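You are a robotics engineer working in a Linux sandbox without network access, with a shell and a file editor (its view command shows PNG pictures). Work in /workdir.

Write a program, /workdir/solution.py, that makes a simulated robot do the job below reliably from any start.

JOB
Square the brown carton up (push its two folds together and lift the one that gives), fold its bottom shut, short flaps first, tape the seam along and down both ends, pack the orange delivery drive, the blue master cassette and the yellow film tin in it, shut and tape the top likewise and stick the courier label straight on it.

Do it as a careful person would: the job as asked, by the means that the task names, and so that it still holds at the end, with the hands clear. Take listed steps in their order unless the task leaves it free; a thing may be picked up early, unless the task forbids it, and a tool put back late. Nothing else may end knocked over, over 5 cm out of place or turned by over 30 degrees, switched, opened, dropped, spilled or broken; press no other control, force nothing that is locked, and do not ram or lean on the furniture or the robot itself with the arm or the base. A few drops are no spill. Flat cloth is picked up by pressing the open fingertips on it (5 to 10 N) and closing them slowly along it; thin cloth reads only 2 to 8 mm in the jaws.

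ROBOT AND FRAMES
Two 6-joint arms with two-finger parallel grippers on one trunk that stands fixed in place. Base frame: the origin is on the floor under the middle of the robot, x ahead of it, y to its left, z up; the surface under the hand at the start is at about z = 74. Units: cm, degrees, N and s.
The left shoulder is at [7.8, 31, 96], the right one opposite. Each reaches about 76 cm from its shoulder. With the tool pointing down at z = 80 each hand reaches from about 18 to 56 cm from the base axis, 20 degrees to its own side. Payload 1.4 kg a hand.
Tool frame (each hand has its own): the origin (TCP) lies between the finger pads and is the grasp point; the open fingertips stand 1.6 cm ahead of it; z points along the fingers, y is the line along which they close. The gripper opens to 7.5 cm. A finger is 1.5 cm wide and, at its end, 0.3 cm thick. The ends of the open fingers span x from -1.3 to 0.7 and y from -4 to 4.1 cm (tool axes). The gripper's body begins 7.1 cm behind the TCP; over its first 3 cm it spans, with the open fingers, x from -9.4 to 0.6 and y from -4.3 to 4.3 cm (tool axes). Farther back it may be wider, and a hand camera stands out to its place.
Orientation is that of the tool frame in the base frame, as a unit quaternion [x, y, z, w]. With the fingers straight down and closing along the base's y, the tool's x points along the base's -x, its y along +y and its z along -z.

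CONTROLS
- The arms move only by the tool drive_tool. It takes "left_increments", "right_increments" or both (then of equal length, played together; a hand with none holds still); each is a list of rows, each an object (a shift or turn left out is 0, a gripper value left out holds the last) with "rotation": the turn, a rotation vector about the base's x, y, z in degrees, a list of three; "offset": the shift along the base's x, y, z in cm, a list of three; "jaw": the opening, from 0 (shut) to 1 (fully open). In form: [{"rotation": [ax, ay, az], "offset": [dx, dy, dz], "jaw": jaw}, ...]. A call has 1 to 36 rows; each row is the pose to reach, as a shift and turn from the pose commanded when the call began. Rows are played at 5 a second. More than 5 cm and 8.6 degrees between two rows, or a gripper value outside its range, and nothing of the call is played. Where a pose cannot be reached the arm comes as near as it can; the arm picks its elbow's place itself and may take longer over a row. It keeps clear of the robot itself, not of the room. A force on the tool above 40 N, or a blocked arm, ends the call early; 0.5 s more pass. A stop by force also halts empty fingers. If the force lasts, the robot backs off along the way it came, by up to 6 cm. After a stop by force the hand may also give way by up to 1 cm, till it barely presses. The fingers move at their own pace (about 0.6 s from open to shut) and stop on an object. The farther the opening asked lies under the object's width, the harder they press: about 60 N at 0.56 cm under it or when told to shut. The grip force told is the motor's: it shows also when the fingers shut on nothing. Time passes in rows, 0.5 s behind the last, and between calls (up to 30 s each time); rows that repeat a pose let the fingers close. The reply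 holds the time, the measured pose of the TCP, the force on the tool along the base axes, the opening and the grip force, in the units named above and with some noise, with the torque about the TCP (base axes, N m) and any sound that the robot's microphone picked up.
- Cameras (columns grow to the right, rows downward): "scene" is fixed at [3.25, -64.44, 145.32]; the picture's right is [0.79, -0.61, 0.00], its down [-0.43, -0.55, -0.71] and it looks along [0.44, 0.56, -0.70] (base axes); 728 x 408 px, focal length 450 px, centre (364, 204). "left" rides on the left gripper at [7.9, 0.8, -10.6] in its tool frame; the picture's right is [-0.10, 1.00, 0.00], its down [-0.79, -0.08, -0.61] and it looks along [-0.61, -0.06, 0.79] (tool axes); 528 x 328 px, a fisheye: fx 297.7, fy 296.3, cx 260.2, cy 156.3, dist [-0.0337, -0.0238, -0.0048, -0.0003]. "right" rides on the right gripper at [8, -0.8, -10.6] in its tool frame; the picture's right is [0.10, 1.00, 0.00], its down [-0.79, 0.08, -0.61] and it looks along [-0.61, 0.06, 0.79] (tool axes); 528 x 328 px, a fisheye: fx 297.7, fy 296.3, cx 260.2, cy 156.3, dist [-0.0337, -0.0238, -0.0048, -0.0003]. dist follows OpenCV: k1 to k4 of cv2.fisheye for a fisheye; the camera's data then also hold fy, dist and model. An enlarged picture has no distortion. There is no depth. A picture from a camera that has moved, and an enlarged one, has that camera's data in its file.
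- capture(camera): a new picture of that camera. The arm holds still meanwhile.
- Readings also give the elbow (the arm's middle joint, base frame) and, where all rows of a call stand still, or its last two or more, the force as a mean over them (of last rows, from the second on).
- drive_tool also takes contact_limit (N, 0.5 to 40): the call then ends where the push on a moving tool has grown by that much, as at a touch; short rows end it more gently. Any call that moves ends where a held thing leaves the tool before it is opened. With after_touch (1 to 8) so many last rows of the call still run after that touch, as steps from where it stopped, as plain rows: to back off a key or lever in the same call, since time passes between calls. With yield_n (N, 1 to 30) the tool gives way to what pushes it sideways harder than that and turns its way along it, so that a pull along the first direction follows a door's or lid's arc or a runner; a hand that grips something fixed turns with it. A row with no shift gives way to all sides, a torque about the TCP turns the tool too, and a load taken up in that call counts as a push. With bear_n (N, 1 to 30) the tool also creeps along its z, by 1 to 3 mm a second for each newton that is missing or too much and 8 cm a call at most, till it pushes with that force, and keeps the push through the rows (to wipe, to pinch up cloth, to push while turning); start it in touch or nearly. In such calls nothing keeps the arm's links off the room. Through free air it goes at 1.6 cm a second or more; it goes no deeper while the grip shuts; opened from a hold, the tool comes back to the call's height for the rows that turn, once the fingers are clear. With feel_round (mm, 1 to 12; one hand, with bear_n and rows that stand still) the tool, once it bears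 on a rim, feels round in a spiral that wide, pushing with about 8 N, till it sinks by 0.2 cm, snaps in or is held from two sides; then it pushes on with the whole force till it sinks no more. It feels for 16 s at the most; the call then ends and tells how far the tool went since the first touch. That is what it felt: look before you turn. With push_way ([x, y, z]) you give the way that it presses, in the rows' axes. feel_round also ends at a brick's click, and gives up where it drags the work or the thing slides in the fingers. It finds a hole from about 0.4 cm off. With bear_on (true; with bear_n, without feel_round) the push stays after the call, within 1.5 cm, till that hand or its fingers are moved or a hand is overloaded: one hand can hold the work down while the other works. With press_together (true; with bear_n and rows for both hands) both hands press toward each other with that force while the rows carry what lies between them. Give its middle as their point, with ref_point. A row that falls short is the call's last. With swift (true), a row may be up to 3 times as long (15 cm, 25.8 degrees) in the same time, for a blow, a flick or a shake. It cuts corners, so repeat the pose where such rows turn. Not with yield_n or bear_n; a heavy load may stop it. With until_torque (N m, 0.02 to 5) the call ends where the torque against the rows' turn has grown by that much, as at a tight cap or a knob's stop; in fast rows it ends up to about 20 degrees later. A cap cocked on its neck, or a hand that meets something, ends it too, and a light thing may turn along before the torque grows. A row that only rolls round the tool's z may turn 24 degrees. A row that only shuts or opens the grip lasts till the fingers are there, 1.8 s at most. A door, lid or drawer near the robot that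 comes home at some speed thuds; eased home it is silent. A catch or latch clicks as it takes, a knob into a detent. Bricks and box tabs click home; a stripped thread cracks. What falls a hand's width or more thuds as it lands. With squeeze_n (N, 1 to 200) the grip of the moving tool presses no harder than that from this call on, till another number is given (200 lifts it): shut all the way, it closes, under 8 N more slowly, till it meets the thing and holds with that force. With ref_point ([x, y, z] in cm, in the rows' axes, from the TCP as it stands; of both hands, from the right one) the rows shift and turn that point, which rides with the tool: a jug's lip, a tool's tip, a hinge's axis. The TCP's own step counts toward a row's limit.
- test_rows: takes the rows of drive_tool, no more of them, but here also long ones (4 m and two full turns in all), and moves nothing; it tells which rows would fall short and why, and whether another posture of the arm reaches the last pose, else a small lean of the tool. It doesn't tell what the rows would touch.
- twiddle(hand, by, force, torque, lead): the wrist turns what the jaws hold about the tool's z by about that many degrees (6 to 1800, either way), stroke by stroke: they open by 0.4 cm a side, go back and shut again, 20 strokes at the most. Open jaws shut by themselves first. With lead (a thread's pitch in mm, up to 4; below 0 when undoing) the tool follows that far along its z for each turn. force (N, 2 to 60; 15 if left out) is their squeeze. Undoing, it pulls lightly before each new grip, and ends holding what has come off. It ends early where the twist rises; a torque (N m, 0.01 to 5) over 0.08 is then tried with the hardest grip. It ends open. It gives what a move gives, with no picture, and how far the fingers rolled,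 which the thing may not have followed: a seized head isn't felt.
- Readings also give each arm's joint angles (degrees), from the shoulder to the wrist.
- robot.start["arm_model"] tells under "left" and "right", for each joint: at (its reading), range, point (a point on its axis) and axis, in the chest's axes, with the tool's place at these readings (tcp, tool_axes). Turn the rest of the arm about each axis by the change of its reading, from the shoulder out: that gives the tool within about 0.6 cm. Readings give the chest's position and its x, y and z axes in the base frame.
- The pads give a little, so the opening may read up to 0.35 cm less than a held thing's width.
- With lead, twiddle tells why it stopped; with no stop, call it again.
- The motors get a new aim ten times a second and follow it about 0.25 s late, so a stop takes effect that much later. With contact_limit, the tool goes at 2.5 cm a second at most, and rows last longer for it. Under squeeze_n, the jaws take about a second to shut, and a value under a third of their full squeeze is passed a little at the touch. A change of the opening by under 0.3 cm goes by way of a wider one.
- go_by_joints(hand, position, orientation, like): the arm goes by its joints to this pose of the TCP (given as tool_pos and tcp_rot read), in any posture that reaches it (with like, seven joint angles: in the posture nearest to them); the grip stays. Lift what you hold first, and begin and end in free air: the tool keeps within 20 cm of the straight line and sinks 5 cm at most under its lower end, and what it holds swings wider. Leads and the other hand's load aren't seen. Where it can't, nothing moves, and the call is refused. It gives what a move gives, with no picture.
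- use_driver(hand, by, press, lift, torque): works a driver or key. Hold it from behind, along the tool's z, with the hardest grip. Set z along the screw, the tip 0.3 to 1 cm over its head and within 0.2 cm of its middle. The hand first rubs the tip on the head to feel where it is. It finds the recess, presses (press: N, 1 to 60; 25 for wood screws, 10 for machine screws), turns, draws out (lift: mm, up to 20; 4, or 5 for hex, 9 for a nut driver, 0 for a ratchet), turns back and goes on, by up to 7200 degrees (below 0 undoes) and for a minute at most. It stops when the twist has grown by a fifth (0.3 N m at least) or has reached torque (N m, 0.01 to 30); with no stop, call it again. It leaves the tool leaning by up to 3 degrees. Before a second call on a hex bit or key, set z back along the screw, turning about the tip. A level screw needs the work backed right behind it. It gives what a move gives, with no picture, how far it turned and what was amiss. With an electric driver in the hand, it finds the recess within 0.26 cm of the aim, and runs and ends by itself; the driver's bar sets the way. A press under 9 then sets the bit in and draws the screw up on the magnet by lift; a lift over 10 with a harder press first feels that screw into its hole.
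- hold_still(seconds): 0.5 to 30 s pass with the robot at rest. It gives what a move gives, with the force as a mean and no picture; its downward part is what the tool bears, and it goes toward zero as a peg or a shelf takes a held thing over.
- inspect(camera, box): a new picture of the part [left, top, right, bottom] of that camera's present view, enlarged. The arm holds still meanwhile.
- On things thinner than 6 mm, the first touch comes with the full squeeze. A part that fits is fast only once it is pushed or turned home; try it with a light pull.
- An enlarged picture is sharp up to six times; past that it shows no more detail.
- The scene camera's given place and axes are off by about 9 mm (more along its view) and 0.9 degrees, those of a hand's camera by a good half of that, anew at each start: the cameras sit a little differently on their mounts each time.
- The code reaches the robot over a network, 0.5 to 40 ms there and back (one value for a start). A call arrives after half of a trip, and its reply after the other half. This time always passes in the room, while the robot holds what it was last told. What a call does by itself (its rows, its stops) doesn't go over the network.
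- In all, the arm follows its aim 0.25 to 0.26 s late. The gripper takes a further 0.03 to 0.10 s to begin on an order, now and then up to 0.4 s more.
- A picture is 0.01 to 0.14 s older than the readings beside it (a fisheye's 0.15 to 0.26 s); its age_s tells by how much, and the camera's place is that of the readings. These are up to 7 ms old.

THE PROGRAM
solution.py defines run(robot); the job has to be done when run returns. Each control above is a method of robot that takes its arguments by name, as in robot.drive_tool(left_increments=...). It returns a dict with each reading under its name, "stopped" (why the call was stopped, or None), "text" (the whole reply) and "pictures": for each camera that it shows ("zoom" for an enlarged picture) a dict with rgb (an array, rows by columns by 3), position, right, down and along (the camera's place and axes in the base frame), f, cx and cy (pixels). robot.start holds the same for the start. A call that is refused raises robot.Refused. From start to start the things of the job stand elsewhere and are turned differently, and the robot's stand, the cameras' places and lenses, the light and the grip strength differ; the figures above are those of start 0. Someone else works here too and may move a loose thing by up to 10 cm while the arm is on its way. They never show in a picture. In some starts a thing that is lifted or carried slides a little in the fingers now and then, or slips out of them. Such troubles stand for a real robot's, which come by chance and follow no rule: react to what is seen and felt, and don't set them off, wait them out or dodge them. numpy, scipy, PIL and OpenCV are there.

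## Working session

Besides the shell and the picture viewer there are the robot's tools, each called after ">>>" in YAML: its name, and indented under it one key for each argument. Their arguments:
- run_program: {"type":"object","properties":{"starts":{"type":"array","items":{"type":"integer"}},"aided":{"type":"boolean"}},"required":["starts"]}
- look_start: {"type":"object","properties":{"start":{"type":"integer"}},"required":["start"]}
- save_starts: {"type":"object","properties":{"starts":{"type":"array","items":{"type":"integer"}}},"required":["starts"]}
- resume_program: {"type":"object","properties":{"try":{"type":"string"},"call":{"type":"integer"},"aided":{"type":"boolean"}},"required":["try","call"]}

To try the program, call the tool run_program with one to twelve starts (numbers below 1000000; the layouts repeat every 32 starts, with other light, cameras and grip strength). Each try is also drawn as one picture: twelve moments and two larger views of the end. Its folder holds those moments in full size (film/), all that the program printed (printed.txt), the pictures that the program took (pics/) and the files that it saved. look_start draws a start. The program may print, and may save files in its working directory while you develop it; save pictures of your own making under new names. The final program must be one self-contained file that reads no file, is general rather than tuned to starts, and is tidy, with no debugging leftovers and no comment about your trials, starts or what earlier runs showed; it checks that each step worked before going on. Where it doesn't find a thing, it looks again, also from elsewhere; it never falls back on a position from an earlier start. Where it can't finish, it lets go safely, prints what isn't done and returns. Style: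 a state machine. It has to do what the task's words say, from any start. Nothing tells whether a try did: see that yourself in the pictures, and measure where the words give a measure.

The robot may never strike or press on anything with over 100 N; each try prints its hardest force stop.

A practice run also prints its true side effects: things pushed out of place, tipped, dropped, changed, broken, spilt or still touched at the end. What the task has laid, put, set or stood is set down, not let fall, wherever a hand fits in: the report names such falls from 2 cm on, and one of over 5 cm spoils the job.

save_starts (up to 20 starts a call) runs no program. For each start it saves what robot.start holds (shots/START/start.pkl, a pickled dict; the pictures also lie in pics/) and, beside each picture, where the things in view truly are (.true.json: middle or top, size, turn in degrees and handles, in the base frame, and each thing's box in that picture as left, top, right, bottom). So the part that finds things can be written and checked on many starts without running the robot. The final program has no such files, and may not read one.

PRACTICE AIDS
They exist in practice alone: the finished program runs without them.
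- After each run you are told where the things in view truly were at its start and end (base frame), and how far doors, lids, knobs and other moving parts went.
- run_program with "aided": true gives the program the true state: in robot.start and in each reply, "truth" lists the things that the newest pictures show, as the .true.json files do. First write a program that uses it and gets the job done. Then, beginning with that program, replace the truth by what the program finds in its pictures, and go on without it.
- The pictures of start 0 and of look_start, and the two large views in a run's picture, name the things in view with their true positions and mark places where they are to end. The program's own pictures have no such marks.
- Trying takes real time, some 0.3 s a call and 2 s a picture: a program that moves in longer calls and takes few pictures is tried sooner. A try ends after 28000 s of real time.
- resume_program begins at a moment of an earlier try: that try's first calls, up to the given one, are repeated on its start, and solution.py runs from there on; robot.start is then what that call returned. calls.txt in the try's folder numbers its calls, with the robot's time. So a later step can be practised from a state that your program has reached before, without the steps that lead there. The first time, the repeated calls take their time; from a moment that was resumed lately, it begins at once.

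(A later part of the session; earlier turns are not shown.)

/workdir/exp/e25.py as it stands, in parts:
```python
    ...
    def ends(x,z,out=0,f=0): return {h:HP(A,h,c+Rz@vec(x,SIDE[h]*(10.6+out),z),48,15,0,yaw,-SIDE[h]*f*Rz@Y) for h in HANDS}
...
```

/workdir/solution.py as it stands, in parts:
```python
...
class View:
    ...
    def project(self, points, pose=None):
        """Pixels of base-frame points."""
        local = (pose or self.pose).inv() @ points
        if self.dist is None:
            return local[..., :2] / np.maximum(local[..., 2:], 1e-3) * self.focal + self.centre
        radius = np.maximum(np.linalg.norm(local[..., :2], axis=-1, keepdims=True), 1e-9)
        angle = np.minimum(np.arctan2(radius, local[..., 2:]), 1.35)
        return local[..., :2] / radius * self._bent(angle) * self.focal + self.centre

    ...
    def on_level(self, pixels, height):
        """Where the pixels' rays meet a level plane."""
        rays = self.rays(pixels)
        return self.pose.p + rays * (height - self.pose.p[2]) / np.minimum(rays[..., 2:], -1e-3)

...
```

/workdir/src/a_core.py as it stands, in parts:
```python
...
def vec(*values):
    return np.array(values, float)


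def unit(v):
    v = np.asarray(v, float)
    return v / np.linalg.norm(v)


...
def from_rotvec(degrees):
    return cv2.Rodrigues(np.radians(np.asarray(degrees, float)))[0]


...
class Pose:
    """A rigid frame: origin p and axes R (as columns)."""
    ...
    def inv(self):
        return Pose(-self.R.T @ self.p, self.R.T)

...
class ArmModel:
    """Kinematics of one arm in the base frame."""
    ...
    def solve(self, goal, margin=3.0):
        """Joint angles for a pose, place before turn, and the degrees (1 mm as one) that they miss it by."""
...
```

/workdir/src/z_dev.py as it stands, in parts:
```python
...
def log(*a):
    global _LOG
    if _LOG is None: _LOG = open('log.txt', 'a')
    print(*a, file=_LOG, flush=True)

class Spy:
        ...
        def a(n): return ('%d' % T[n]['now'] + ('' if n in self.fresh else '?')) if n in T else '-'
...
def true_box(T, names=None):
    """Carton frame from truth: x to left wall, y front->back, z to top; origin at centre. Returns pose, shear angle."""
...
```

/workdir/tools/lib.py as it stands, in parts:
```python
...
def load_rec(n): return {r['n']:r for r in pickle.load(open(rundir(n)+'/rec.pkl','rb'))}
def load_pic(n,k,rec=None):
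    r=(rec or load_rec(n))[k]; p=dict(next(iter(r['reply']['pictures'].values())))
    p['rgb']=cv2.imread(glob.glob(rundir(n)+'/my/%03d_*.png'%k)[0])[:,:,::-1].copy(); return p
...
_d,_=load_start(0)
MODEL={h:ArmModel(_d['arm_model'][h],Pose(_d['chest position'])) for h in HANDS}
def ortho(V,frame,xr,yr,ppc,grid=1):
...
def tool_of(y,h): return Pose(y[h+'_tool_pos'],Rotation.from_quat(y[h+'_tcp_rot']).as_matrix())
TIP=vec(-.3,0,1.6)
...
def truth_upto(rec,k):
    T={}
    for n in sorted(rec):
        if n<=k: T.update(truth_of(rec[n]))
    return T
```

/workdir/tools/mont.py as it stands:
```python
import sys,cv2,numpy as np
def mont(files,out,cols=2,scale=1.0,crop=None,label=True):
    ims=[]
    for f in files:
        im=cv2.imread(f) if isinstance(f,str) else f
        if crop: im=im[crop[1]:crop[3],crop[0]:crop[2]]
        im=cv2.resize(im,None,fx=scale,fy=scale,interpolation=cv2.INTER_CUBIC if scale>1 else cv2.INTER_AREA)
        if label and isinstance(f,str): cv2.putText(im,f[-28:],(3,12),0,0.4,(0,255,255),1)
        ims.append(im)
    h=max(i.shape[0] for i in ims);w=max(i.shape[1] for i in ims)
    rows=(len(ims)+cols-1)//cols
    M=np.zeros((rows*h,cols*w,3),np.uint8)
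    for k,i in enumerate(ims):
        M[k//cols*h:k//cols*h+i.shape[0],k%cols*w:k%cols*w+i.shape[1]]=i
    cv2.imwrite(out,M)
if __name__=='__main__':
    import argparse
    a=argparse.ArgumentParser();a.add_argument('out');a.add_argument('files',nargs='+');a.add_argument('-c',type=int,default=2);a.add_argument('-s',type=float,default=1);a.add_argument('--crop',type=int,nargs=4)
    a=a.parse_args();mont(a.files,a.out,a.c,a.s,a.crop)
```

View /workdir/tmp/a.png

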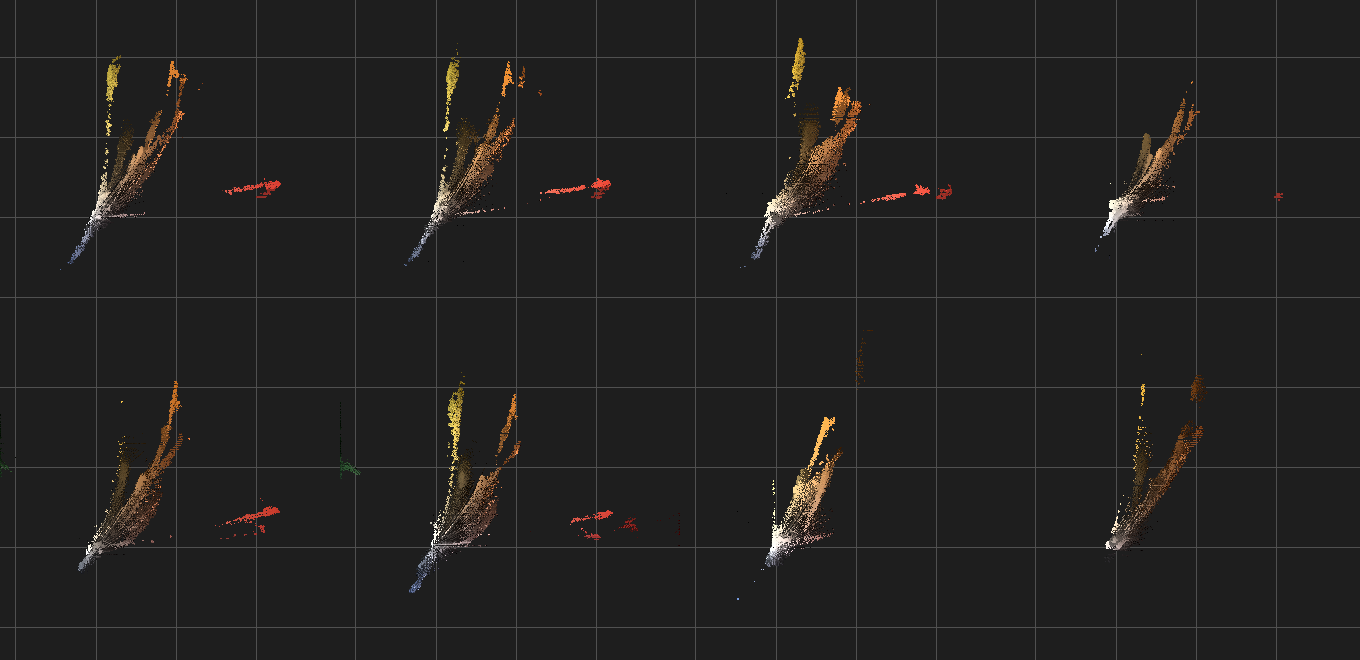

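```bash
cd /workdir && cp src/b_camera.py tmp/b_camera_old.py && cat > src/b_camera.py <<'E'
def ramp(values, low, high):
    """0 at `low`, rising evenly to 1 at `high`."""
    return np.clip((values - low) / (high - low), 0.0, 1.0)


# Hue is the direction of (log R/G, log G/B) in degrees and strength is its length: (hue from, hue to, least strength).
COLOURS = {"card": (33, 69, 0.27), "red": (-10, 27, 0.45), "orange": (38, 66, 0.55), "yellow": (75, 100, 0.4),
           "blue": (-150, -95, 0.17), "gun": (-10, 70, 0.5)}


class View:
    """A picture with its camera. `doubt` is how far the camera may be off, in cm and degrees."""

    def __init__(self, rgb, pose, focal, centre, doubt, dist=None, seen=None, grey=None):
        self.rgb, self.pose, self.focal, self.centre, self.doubt, self.dist = rgb, pose, focal, centre, doubt, dist
        self.seen = np.ones(rgb.shape[:2], np.uint8) if seen is None else seen
        self.smooth = cv2.GaussianBlur(rgb.astype(np.float32), (0, 0), 0.9)
        chroma = -np.diff(np.log(self.smooth + 4), axis=-1)
        if grey is None:
            pale = chroma[(np.abs(chroma).max(-1) < 0.25) & (self.smooth.min(-1) > 70) & (self.smooth.max(-1) < 250)]
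            grey = np.median(pale[np.argsort(pale.sum(1))[:len(pale) * 2 // 3]], 0) if len(pale) > 99 else np.zeros(2)
        self.grey = grey
        red, green = np.moveaxis(chroma - grey, -1, 0).astype(np.float32)
        self.hue, self.strength = np.degrees(np.arctan2(green, red)), np.hypot(red, green)

    @classmethod
    def of(cls, picture, doubt):
        axes = np.array([picture["right"], picture["down"], picture["along"]], float).T
        return cls(np.ascontiguousarray(picture["rgb"]),
                   Pose(picture["position"], Rotation.from_matrix(axes).as_matrix()),
                   vec(picture["f"], picture.get("fy", picture["f"])), vec(picture["cx"], picture["cy"]) - 0.5, doubt,
                   np.array(picture["dist"], float) if picture.get("model") == "fisheye" else None)

    def _bent(self, angle):
        return angle * np.polyval([*self.dist[::-1], 1.0], angle ** 2)

    def project(self, points, pose=None):
        """Pixels of base-frame points."""
        local = (pose or self.pose).inv() @ points
        if self.dist is None:
            return local[..., :2] / np.maximum(local[..., 2:], 1.0) * self.focal + self.centre
        radius = np.maximum(np.linalg.norm(local[..., :2], axis=-1, keepdims=True), 1e-9)
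        angle = np.minimum(np.arctan2(radius, local[..., 2:]), 1.35)
        return local[..., :2] / radius * self._bent(angle) * self.focal + self.centre

    def rays(self, pixels):
        flat = (np.asarray(pixels, float) - self.centre) / self.focal
        if self.dist is not None:
            radius = np.maximum(np.linalg.norm(flat, axis=-1, keepdims=True), 1e-9)
            angles = np.linspace(0, 1.35, 300)
            flat = flat / radius * np.tan(np.interp(radius, self._bent(angles), angles))
        return np.concatenate([flat, np.ones_like(flat[..., :1])], -1) @ self.pose.R.T

    def on_level(self, pixels, height):
        """Where the pixels' rays meet a level plane."""
        rays = self.rays(pixels)
        return self.pose.p + rays * (height - self.pose.p[2]) / np.minimum(rays[..., 2:], -1e-3)

    def sample(self, points, image=None):
        """An image's values at a grid of base-frame points; 0 outside it."""
        pixels = self.project(points).astype(np.float32)
        return cv2.remap(self.rgb if image is None else image, pixels, None, cv2.INTER_LINEAR)

    def facing(self, point, radius, half=200):
        """The picture as a straight lens aimed at `point` would show it, `radius` cm to all sides."""
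        along = unit(point - self.pose.p)
        right = unit(np.cross(self.pose.R[:, 1], along))
        axes = np.array([right, np.cross(along, right), along]).T
        steps = np.arange(-half, half + 1) * radius / half
        grid = point + np.stack(np.meshgrid(steps, steps), -1) @ axes[:, :2].T
        focal = np.linalg.norm(point - self.pose.p) * half / radius
        seen = cv2.erode(self.sample(grid, self.seen), np.ones((5, 5), np.uint8))
        return View(self.sample(grid), Pose(self.pose.p, axes), vec(focal, focal), vec(half, half), self.doubt,
                    seen=seen, grey=self.grey)

    def colour(self, name):
        """For each pixel, from -1 (not that colour) to 1 (that colour); 0 where it is hidden."""
        low, high, least = COLOURS[name]
        share = np.minimum(ramp(self.hue, low - 4, low + 4), ramp(self.hue, high + 4, high - 4))
        return (2 * np.minimum(share, ramp(self.strength, 0.7 * least, 1.3 * least)) - 1) * self.seen


def block(centre, *halves):
    """Corners of a slanted block, from its centre and three half edges."""
    return centre + CORNERS @ np.array(halves, float)


def drum(centre, radius, half_height):
    """Corners of an upright cylinder."""
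    angles = np.radians(np.arange(0, 360, 15))
    ring = centre + radius * np.stack([np.cos(angles), np.sin(angles), 0 * angles], -1)
    return np.vstack([ring - half_height * Z, ring + half_height * Z])


CORNERS = np.array([(x, y, z) for x in (-1, 1) for y in (-1, 1) for z in (-1, 1)], float)


def silhouette(view, parts, pose=None):
    """The mask that convex parts cover, and the edges of their outlines as pairs of corner numbers."""
    mask, edges, first = np.zeros(view.seen.shape, np.uint8), [], 0
    for part in parts:
        pixels = view.project(part, pose).astype(np.float32)
        hull = cv2.convexHull(pixels, returnPoints=False).ravel()
        cv2.fillConvexPoly(mask, np.round(pixels[hull] * 16).astype(np.int32), 1, shift=4)
        edges.append(first + np.stack([hull, np.roll(hull, -1)], 1))
        first += len(part)
    return mask, np.vstack(edges)


class Sighting:
    """One view's part in a fit: the camera's correction, and where the thing's outline shows in the picture."""

    SPACING, WINDOW = 5.0, 4

    def __init__(self, view, colour):
        self.view, self.colour = view, colour
        self.shift = np.zeros(6)
        self.spread = np.repeat(view.doubt, 3)

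    def camera(self, shift):
        return Pose(self.view.pose.p + shift[:3], from_rotvec(shift[3:]) @ self.view.pose.R)

    def trace(self, parts, reach):
        """Look across the expected outline, `reach` pixels each way, for where the colour ends."""
        view, pose = self.view, self.camera(self.shift)
        mask, edges = silhouette(view, parts, pose)
        corners = view.project(np.vstack(parts), pose)
        along = corners[edges[:, 1]] - corners[edges[:, 0]]
        lengths = np.linalg.norm(along, axis=1) + 1e-6
        places = np.interp(np.arange(1, lengths.sum(), self.SPACING), np.r_[0, lengths.cumsum()], np.arange(len(edges) + 1))
        edge, share = places.astype(int), places[:, None] % 1
        pixels = corners[edges[edge, 0]] + share * along[edge]
        normals = along[edge, ::-1] * (1, -1) / lengths[edge, None]
        steps = np.arange(-reach - self.WINDOW - 1, reach + self.WINDOW + 2)
        grid = (pixels[:, None] + steps[:, None] * normals[:, None]).astype(np.float32)
        covered, seen, colour, rgb = (cv2.remap(image, grid, None, cv2.INTER_LINEAR)
                                      for image in (mask, view.seen, self.colour, view.smooth))
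        kernel = -np.sign(np.arange(-self.WINDOW, self.WINDOW + 1.0))[None] / (2 * self.WINDOW)
        seen = cv2.erode(seen, np.ones(kernel.shape, np.uint8))
        fall = np.maximum(cv2.filter2D(colour, -1, kernel), 0) * seen * (np.abs(steps) <= reach)
        slope = np.linalg.norm(np.gradient(rgb, axis=1), axis=-1)
        score = fall * slope * np.exp(-0.5 * (steps / reach) ** 2)
        peak = slope ** 3 * (np.abs(steps - steps[score.argmax(1), None]) <= 2) + 1e-9
        misses = peak @ steps / peak.sum(1)
        outer = (covered[:, (steps >= 2) & (steps <= 5)].max(1) == 0) & (seen[:, len(steps) // 2] > 0)
        self.ends, self.share, self.normals = edges[edge][outer], share[outer], normals[outer]
        self.targets = ((pixels * normals).sum(1) + misses)[outer]
        self.weights = ramp(fall[np.arange(len(fall)), score.argmax(1)], 0.15, 0.5)[outer]

    def misses(self, corners, shift):
        points = corners[self.ends[:, 0]] * (1 - self.share) + corners[self.ends[:, 1]] * self.share
        return (self.view.project(points, self.camera(shift)) * self.normals).sum(1) - self.targets


def refine(sightings, shape, values, guess, spread, reaches=(14, 10, 7, 5, 4, 3)):
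    """Fit a shape's values and the cameras' corrections to the outlines; returns them with the share that agrees."""
    values, size = np.array(values, float), len(values)
    spreads = np.concatenate([spread] + [sighting.spread for sighting in sightings])
    for reach in reaches:
        for sighting in sightings:
            sighting.trace(shape(values), reach)
        for _ in range(2):
            corners = [np.vstack(shape(values + step)) for step in 0.01 * np.eye(size + 1, size)]
            normal = np.diag(spreads ** -2.0)
            pull = np.concatenate([values - guess] + [sighting.shift for sighting in sightings]) / spreads ** 2
            for k, sighting in enumerate(sightings):
                misses = sighting.misses(corners[-1], sighting.shift)
                J = np.zeros((len(spreads), len(misses)))
                J[:size] = [sighting.misses(moved, sighting.shift) - misses for moved in corners[:-1]]
                J[size + 6 * k:][:6] = [sighting.misses(corners[-1], sighting.shift + step) - misses
                                        for step in 0.01 * np.eye(6)]
                J /= 0.01
                weights = sighting.weights / (1 + (3 * misses / reach) ** 2) ** 2 / (1.5 + 0.3 * reach) ** 2
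                normal += J * weights @ J.T
                pull += J * weights @ misses
            step = np.linalg.solve(normal, -pull)
            values += step[:size]
            for k, sighting in enumerate(sightings):
                sighting.shift = sighting.shift + step[size + 6 * k:][:6]
    corners = np.vstack(shape(values))
    agrees = np.concatenate([(np.abs(s.misses(corners, s.shift)) < 2.0) * s.weights for s in sightings])
    return values, agrees.sum() / max(len(agrees), 30)


class Carton:
    """The carton's frame (origin in its middle, x along the long walls, z along the tube) and how it is folded.

    `corner` is the angle between neighbouring walls. `upper` and `lower` hold the angles of the flaps at the +z and
    -z ends, in the order +x, -x (short) and +y, -y (long), from 0 (open) to 90 (shut).
    """

    LENGTH, WIDTH, CARD, FLAP, SHORT_HINGE, LONG_HINGE = 20.0, 13.0, 0.35, 6.65, 4.45, 4.8

    def __init__(self, frame, corner=90.0, upper=(0, 0, 0, 0), lower=(0, 0, 0, 0)):
        self.frame, self.corner, self.upper, self.lower = frame, corner, upper, lower

    def walls(self):
        """For each wall in the carton's frame: its middle, half its length, its outward normal, its hinge's height."""
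        across = vec(-math.cos(math.radians(self.corner)), math.sin(math.radians(self.corner)), 0)
        short, long = across * self.WIDTH / 2, X * self.LENGTH / 2
        kinds = ((long, short, np.cross(across, Z), self.SHORT_HINGE), (short, long, Y, self.LONG_HINGE))
        return [(side * (middle + out * self.CARD / 2), half, side * out, hinge)
                for middle, half, out, hinge in kinds for side in (1, -1)]

    def parts(self):
        plates = []
        for k, (middle, half, out, hinge) in enumerate(self.walls()):
            plates.append(block(middle, half, out * self.CARD / 2, Z * hinge))
            for end, angles in ((Z, self.upper), (-Z, self.lower)):
                c, s = math.cos(math.radians(angles[k])), math.sin(math.radians(angles[k]))
                leaf = (c * end - s * out) * self.FLAP / 2
                plates.append(block(middle + end * hinge + leaf, half - 0.3 * unit(half), leaf,
                                    (c * out + s * end) * self.CARD / 2))
        return list(self.frame @ np.array(plates))
E
cat >> tools/lib.py <<'E'
def draw(s,parts,txt=''):
    V=s.view; im=V.rgb[:,:,::-1].copy(); m,_=silhouette(V,parts,s.camera(s.shift)); im[V.seen==0]//=2
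    cv2.drawContours(im,cv2.findContours(m,cv2.RETR_LIST,cv2.CHAIN_APPROX_NONE)[0],-1,(0,255,0),1); cv2.putText(im,txt,(2,12),0,.45,(0,255,255)); return im
E
cat > tmp/t.py <<'E'
exec(open('tools/lib.py').read())
ims=[]; OUT=[]
for st in (1,3,4):
    rec=load_rec((38,st)); B,th=true_box(truth_upto(rec,99))
    for k in list(range(3,18,2))+list(range(20,37,2)):
        h='left' if k<19 else 'right' if k<35 else 'scene'
        V0=View.of(load_pic((38,st),k,rec),(1.5,4)); V=V0.facing(B.p,25)
        if h!='scene':
            V.seen[cv2.dilate(cv2.morphologyEx(((V.smooth.max(-1)<110)&(V.strength<0.2)).astype(np.uint8),cv2.MORPH_OPEN,np.ones((7,7))),np.ones((3,3)))>0]=0
        s=Sighting(V,V.colour('card')); shape=lambda v:Carton(B,th+v[0]).parts(); t=time.time()
        v,q=refine([s],shape,[0],[0],[0.01],(30,20,14,10,7,5,4,3,3)); 
        if h!='scene':
            P=tool_of(rec[k-1]['reply'],h); C=s.camera(s.shift)@V.pose.inv(); tip=C@(P@TIP)-P@TIP
            OUT.append((st,h,np.array(rec[k-1]['reply'][h+'_joint angles'])[ArmModel.USED],s.shift,V0.pose.p,q))
        else: tip=''
        print(st,k,h[0],'%.2f'%q,s.shift.round(1),np.round(tip,1) if h!='scene' else '')
        if st==3 and k in (3,7,15,20,26,36): ims.append(draw(s,shape(v)))
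print(time.time()-t); pickle.dump(OUT,open('tmp/cal.pkl','wb'))
mont(ims,'tmp/a.png',cols=3)
E
python3 tmp/t.py
```

```text
1 3 l 0.91 [-1.5 -1.5 -0.4 -4.1 -0.8  1.2] [-1.2 -1.8  0.3]
1 5 l 0.91 [-0.6 -0.4 -0.  -4.2 -0.9  0.2] [-0.4 -0.9  1. ]
1 7 l 0.98 [-0.8 -0.7  0.2 -3.  -1.3  1.4] [-0.3 -1.2  0.8]
1 9 l 0.96 [-0.8 -0.6  0.  -3.1 -1.1  1.6] [-0.2 -1.1  0.6]
1 11 l 0.92 [-0.5 -0.4  0.  -4.1 -0.8  0.4] [-0.3 -0.8  1. ]
1 13 l 0.94 [-0.7 -1.1  0.2 -3.2 -1.7  1.5] [-0.2 -1.4  1. ]
1 15 l 0.91 [-0.7 -0.4  0.3 -2.3 -2.5  1.4] [-0.1 -0.4  1.1]
1 17 l 0.92 [-1.5 -1.5 -0.4 -4.  -0.7  1. ] [-1.3 -1.7  0.3]
1 20 r 0.99 [-1.8  0.2  0.1  1.  -0.6 -0.2] [-1.6  0.3  0.3]
1 22 r 1.00 [-1.7 -0.3  0.3  0.7 -1.1 -0.4] [-1.5 -0.2  0.6]
1 24 r 0.97 [-0.8 -0.4  0.5  0.6 -1.2 -0.3] [-0.5 -0.3  0.7]
1 26 r 0.99 [-0.7 -0.8  0.4  0.9  0.  -0.2] [-0.7 -0.7  0.5]
1 28 r 1.00 [-1.7 -0.3  0.3  0.7 -1.2 -0.5] [-1.4 -0.3  0.6]
1 30 r 0.97 [-1.5 -0.5 -0.2  1.1 -2.2 -0. ] [-1.2 -0.4  0.3]
1 32 r 0.96 [-1.3 -1.2 -0.5  0.5 -2.6 -0.9] [-0.9 -1.3  0. ]
1 34 r 0.99 [-1.9  0.3  0.1  0.9 -0.7 -0.3] [-1.7  0.4  0.3]
1 36 s 0.71 [-0.9 -1.   0.1 -0.4 -0.2 -0.2] 
3 3 l 0.69 [-1.3  0.   0.4 -1.9 -3.8 -3.4] [-1.4 -0.8  1.4]
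3 5 l 0.87 [ 0.2 -0.9  0.1 -1.5 -4.8 -3. ] [ 0.1 -1.3  0.8]
3 7 l 0.91 [-0.1 -1.6  0.1 -2.5 -6.3 -3.2] [ 0.  -1.8  0.3]
3 9 l 0.88 [-0.2 -1.6 -0.2 -2.2 -5.5 -3.2] [-0.  -1.8  0. ]
3 11 l 0.87 [ 0.3 -0.9  0.2 -1.7 -5.1 -2.9] [ 0.2 -1.4  0.9]
3 13 l 0.91 [-0.2 -1.2 -0.4 -1.1 -5.9 -2.9] [ 0.  -1.7  0.6]
3 15 l 0.93 [-0.  -1.  -1.  -0.6 -7.6 -2.4] [ 0.2 -1.3 -0.1]
3 17 l 0.67 [-0.6 -0.1  0.1 -2.2 -3.5 -3.9] [-0.8 -1.   1.1]
3 20 r 0.87 [-0.8 -1.3  0.6 -3.1  1.2  2.8] [-1.1 -1.4  0.3]
3 22 r 0.92 [-0.3 -0.9  1.  -2.8  1.4  2.6] [-0.8 -1.1  0.4]
3 24 r 0.94 [ 0.5 -0.3  1.3 -2.5  1.   2.8] [-0.1 -0.8  0.8]
3 26 r 0.96 [ 0.2 -0.8  1.6 -2.9  0.2  3.3] [-0.1 -1.4  1.3]
3 28 r 0.87 [-0.3 -0.9  1.  -2.8  1.3  2.6] [-0.8 -1.1  0.5]
3 30 r 0.92 [-0.7 -1.2  0.1 -1.1  1.4  3.2] [-1.3 -0.7 -0.2]
3 32 r 0.83 [-0.  -1.6 -0.2  0.3  0.6  3.8] [-0.7 -0.9 -0.3]
3 34 r 0.86 [-0.8 -1.4  0.6 -3.   1.1  3. ] [-1.2 -1.5  0.2]
3 36 s 0.68 [-0.3  1.1 -0.1 -0.  -1.7  1.5] 
4 3 l 1.00 [ 0.6  0.9 -0.2  2.5  0.1 -1.5] [ 0.4  0.9 -0.6]
4 5 l 1.00 [ 0.8  0.8 -0.2  1.1  0.2 -1.6] [ 0.4  0.8 -0.5]
4 7 l 0.99 [ 0.5 -0.  -0.3  0.6  0.1 -1.6] [ 0.2  0.1 -0.4]
4 9 l 1.00 [ 0.7  0.1 -0.3  0.8  0.3 -1.5] [ 0.3  0.3 -0.4]
4 11 l 0.98 [ 0.8  0.7 -0.3  1.2  0.3 -1.6] [ 0.4  0.7 -0.5]
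4 13 l 0.99 [ 0.4  0.6 -0.3  1.1  0.2 -1.6] [ 0.1  0.6 -0.5]
4 15 l 0.98 [ 0.4  0.2 -0.3  0.3 -0.6 -0.9] [ 0.3  0.1 -0.3]
4 17 l 0.99 [ 0.6  0.9 -0.3  2.5  0.2 -1.6] [ 0.4  0.9 -0.7]
4 20 r 0.95 [-0.2 -0.8 -0.2 -2.6  0.8  1.5] [-0.4 -1.1 -0.5]
4 22 r 0.98 [-0.3 -0.6  0.1 -2.8  0.8  1.2] [-0.6 -0.9 -0.3]
4 24 r 0.99 [ 0.5 -0.9  0.2 -2.3  0.8  1.8] [ 0.  -1.3 -0.2]
4 26 r 0.99 [ 0.7 -0.9  0.4 -3.1  0.8  1.4] [ 0.4 -1.5 -0. ]
4 28 r 0.97 [-0.3 -0.5  0.1 -2.9  0.7  1.2] [-0.6 -0.9 -0.4]
4 30 r 0.96 [-0.8 -0.5 -0.7 -1.8  0.8  1.1] [-1.  -0.6 -1. ]
4 32 r 0.90 [-0.8 -0.2 -0.2 -1.1  0.8  0.8] [-1.  -0.1 -0.5]
4 34 r 0.95 [-0.3 -0.8 -0.3 -2.6  0.8  1.6] [-0.5 -1.  -0.5]
4 36 s 0.62 [-0.4 -0.5 -0.  -0.3  1.4 -0.6] 
0.14350318908691406
```

View /workdir/tmp/a.png

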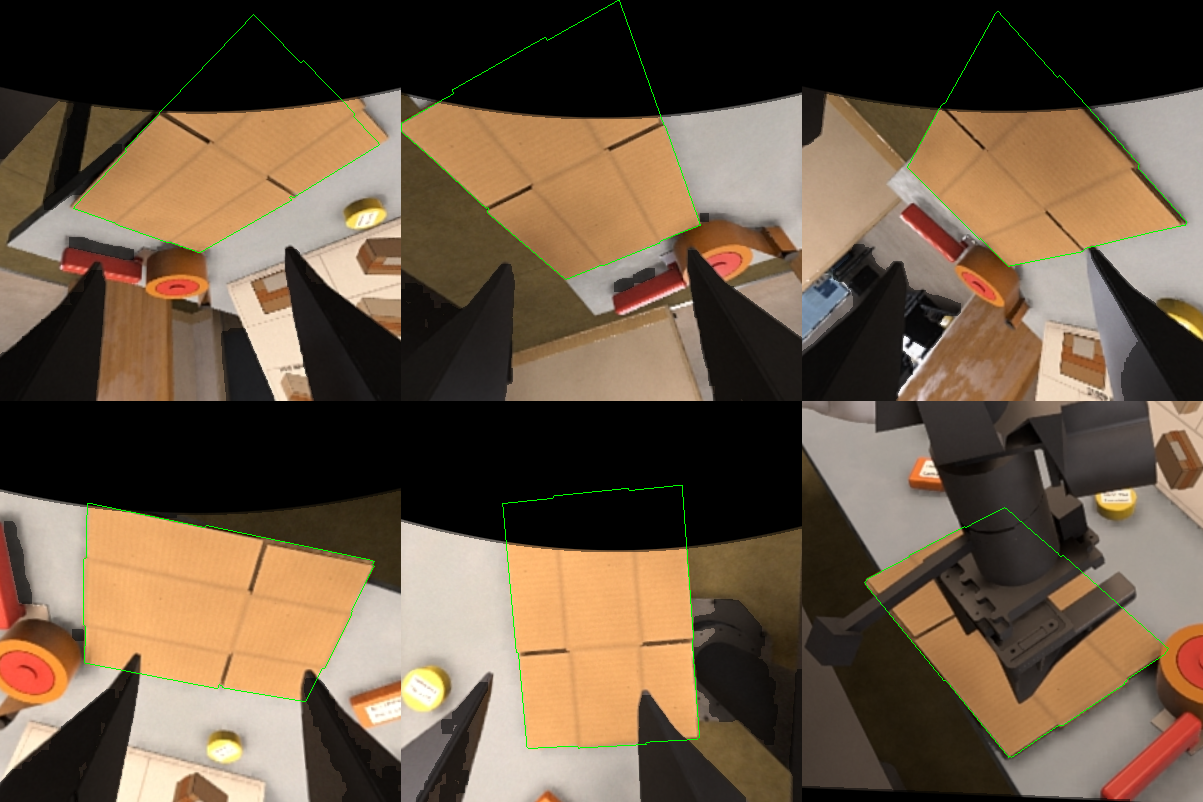

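```bash
cd /workdir && ls -la . src exp tools
```

```text
.:
total 76
drwxr-xr-x 10 agent agent  4096 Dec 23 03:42 .
drwxr-xr-x 22 root  root   4096 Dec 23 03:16 ..
drwxr-xr-x  2 agent agent  4096 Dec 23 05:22 exp
drwxr-xr-x  2 agent agent  4096 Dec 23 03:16 pics
drwxr-xr-x 42 agent agent  4096 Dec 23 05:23 runs
drwxr-xr-x 14 agent agent  4096 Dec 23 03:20 shots
-rw-r--r--  1 agent agent 21324 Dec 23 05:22 solution.py
drwxr-xr-x  2 agent agent  4096 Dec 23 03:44 src
drwxr-xr-x  3 agent agent  4096 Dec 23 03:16 start0
drwxr-xr-x  2 agent agent  4096 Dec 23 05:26 tmp
drwxr-xr-x  2 agent agent  4096 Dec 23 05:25 tools

exp:
total 116
drwxr-xr-x  2 agent agent 4096 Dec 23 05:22 .
drwxr-xr-x 10 agent agent 4096 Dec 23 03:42 ..
-rw-r--r--  1 agent agent 1031 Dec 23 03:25 e1.py
-rw-r--r--  1 agent agent 1657 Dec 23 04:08 e10.py
-rw-r--r--  1 agent agent  870 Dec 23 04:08 e11.py
-rw-r--r--  1 agent agent  894 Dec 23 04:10 e12.py
-rw-r--r--  1 agent agent 1592 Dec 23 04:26 e13.py
-rw-r--r--  1 agent agent 2022 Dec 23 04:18 e14.py
-rw-r--r--  1 agent agent 2348 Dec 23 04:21 e15.py
-rw-r--r--  1 agent agent 1420 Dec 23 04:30 e16.py
-rw-r--r--  1 agent agent 4011 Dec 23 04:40 e17.py
-rw-r--r--  1 agent agent 2444 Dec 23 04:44 e18.py
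-rw-r--r--  1 agent agent 2762 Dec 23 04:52 e19.py
-rw-r--r--  1 agent agent 1246 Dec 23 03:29 e2.py
-rw-r--r--  1 agent agent 2559 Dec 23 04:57 e20.py
-rw-r--r--  1 agent agent 2719 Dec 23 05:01 e21.py
-rw-r--r--  1 agent agent  946 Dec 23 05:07 e22.py
-rw-r--r--  1 agent agent  887 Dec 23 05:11 e23.py
-rw-r--r--  1 agent agent 3180 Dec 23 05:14 e24.py
-rw-r--r--  1 agent agent 1635 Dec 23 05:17 e25.py
-rw-r--r--  1 agent agent  905 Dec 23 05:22 e26.py
-rw-r--r--  1 agent agent 1452 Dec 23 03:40 e3.py
-rw-r--r--  1 agent agent 2600 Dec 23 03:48 e4.py
-rw-r--r--  1 agent agent 1673 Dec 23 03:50 e5.py
-rw-r--r--  1 agent agent 1274 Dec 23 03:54 e6.py
-rw-r--r--  1 agent agent  985 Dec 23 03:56 e7.py
-rw-r--r--  1 agent agent 1832 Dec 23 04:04 e8.py
-rw-r--r--  1 agent agent 1356 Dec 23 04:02 e9.py
-rw-r--r--  1 agent agent 1853 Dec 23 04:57 gun.py

src:
total 40
drwxr-xr-x  2 agent agent  4096 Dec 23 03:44 .
drwxr-xr-x 10 agent agent  4096 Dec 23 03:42 ..
-rw-r--r--  1 agent agent 11794 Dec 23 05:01 a_core.py
-rw-r--r--  1 agent agent 12003 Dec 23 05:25 b_camera.py
-rw-r--r--  1 agent agent  6320 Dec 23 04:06 z_dev.py

tools:
total 52
drwxr-xr-x  2 agent agent  4096 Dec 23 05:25 .
drwxr-xr-x 10 agent agent  4096 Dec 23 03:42 ..
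-rw-r--r--  1 agent agent   524 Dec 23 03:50 build.py
-rwxr-xr-x  1 agent agent   269 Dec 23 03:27 last.sh
-rw-r--r--  1 agent agent  2385 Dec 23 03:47 layouts.json
-rw-r--r--  1 agent agent  5091 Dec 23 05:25 lib.py
-rw-r--r--  1 agent agent  1032 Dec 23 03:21 mont.py
-rw-r--r--  1 agent agent 13919 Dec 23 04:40 replica.py
-rw-r--r--  1 agent agent  1219 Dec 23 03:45 rrun.py
```

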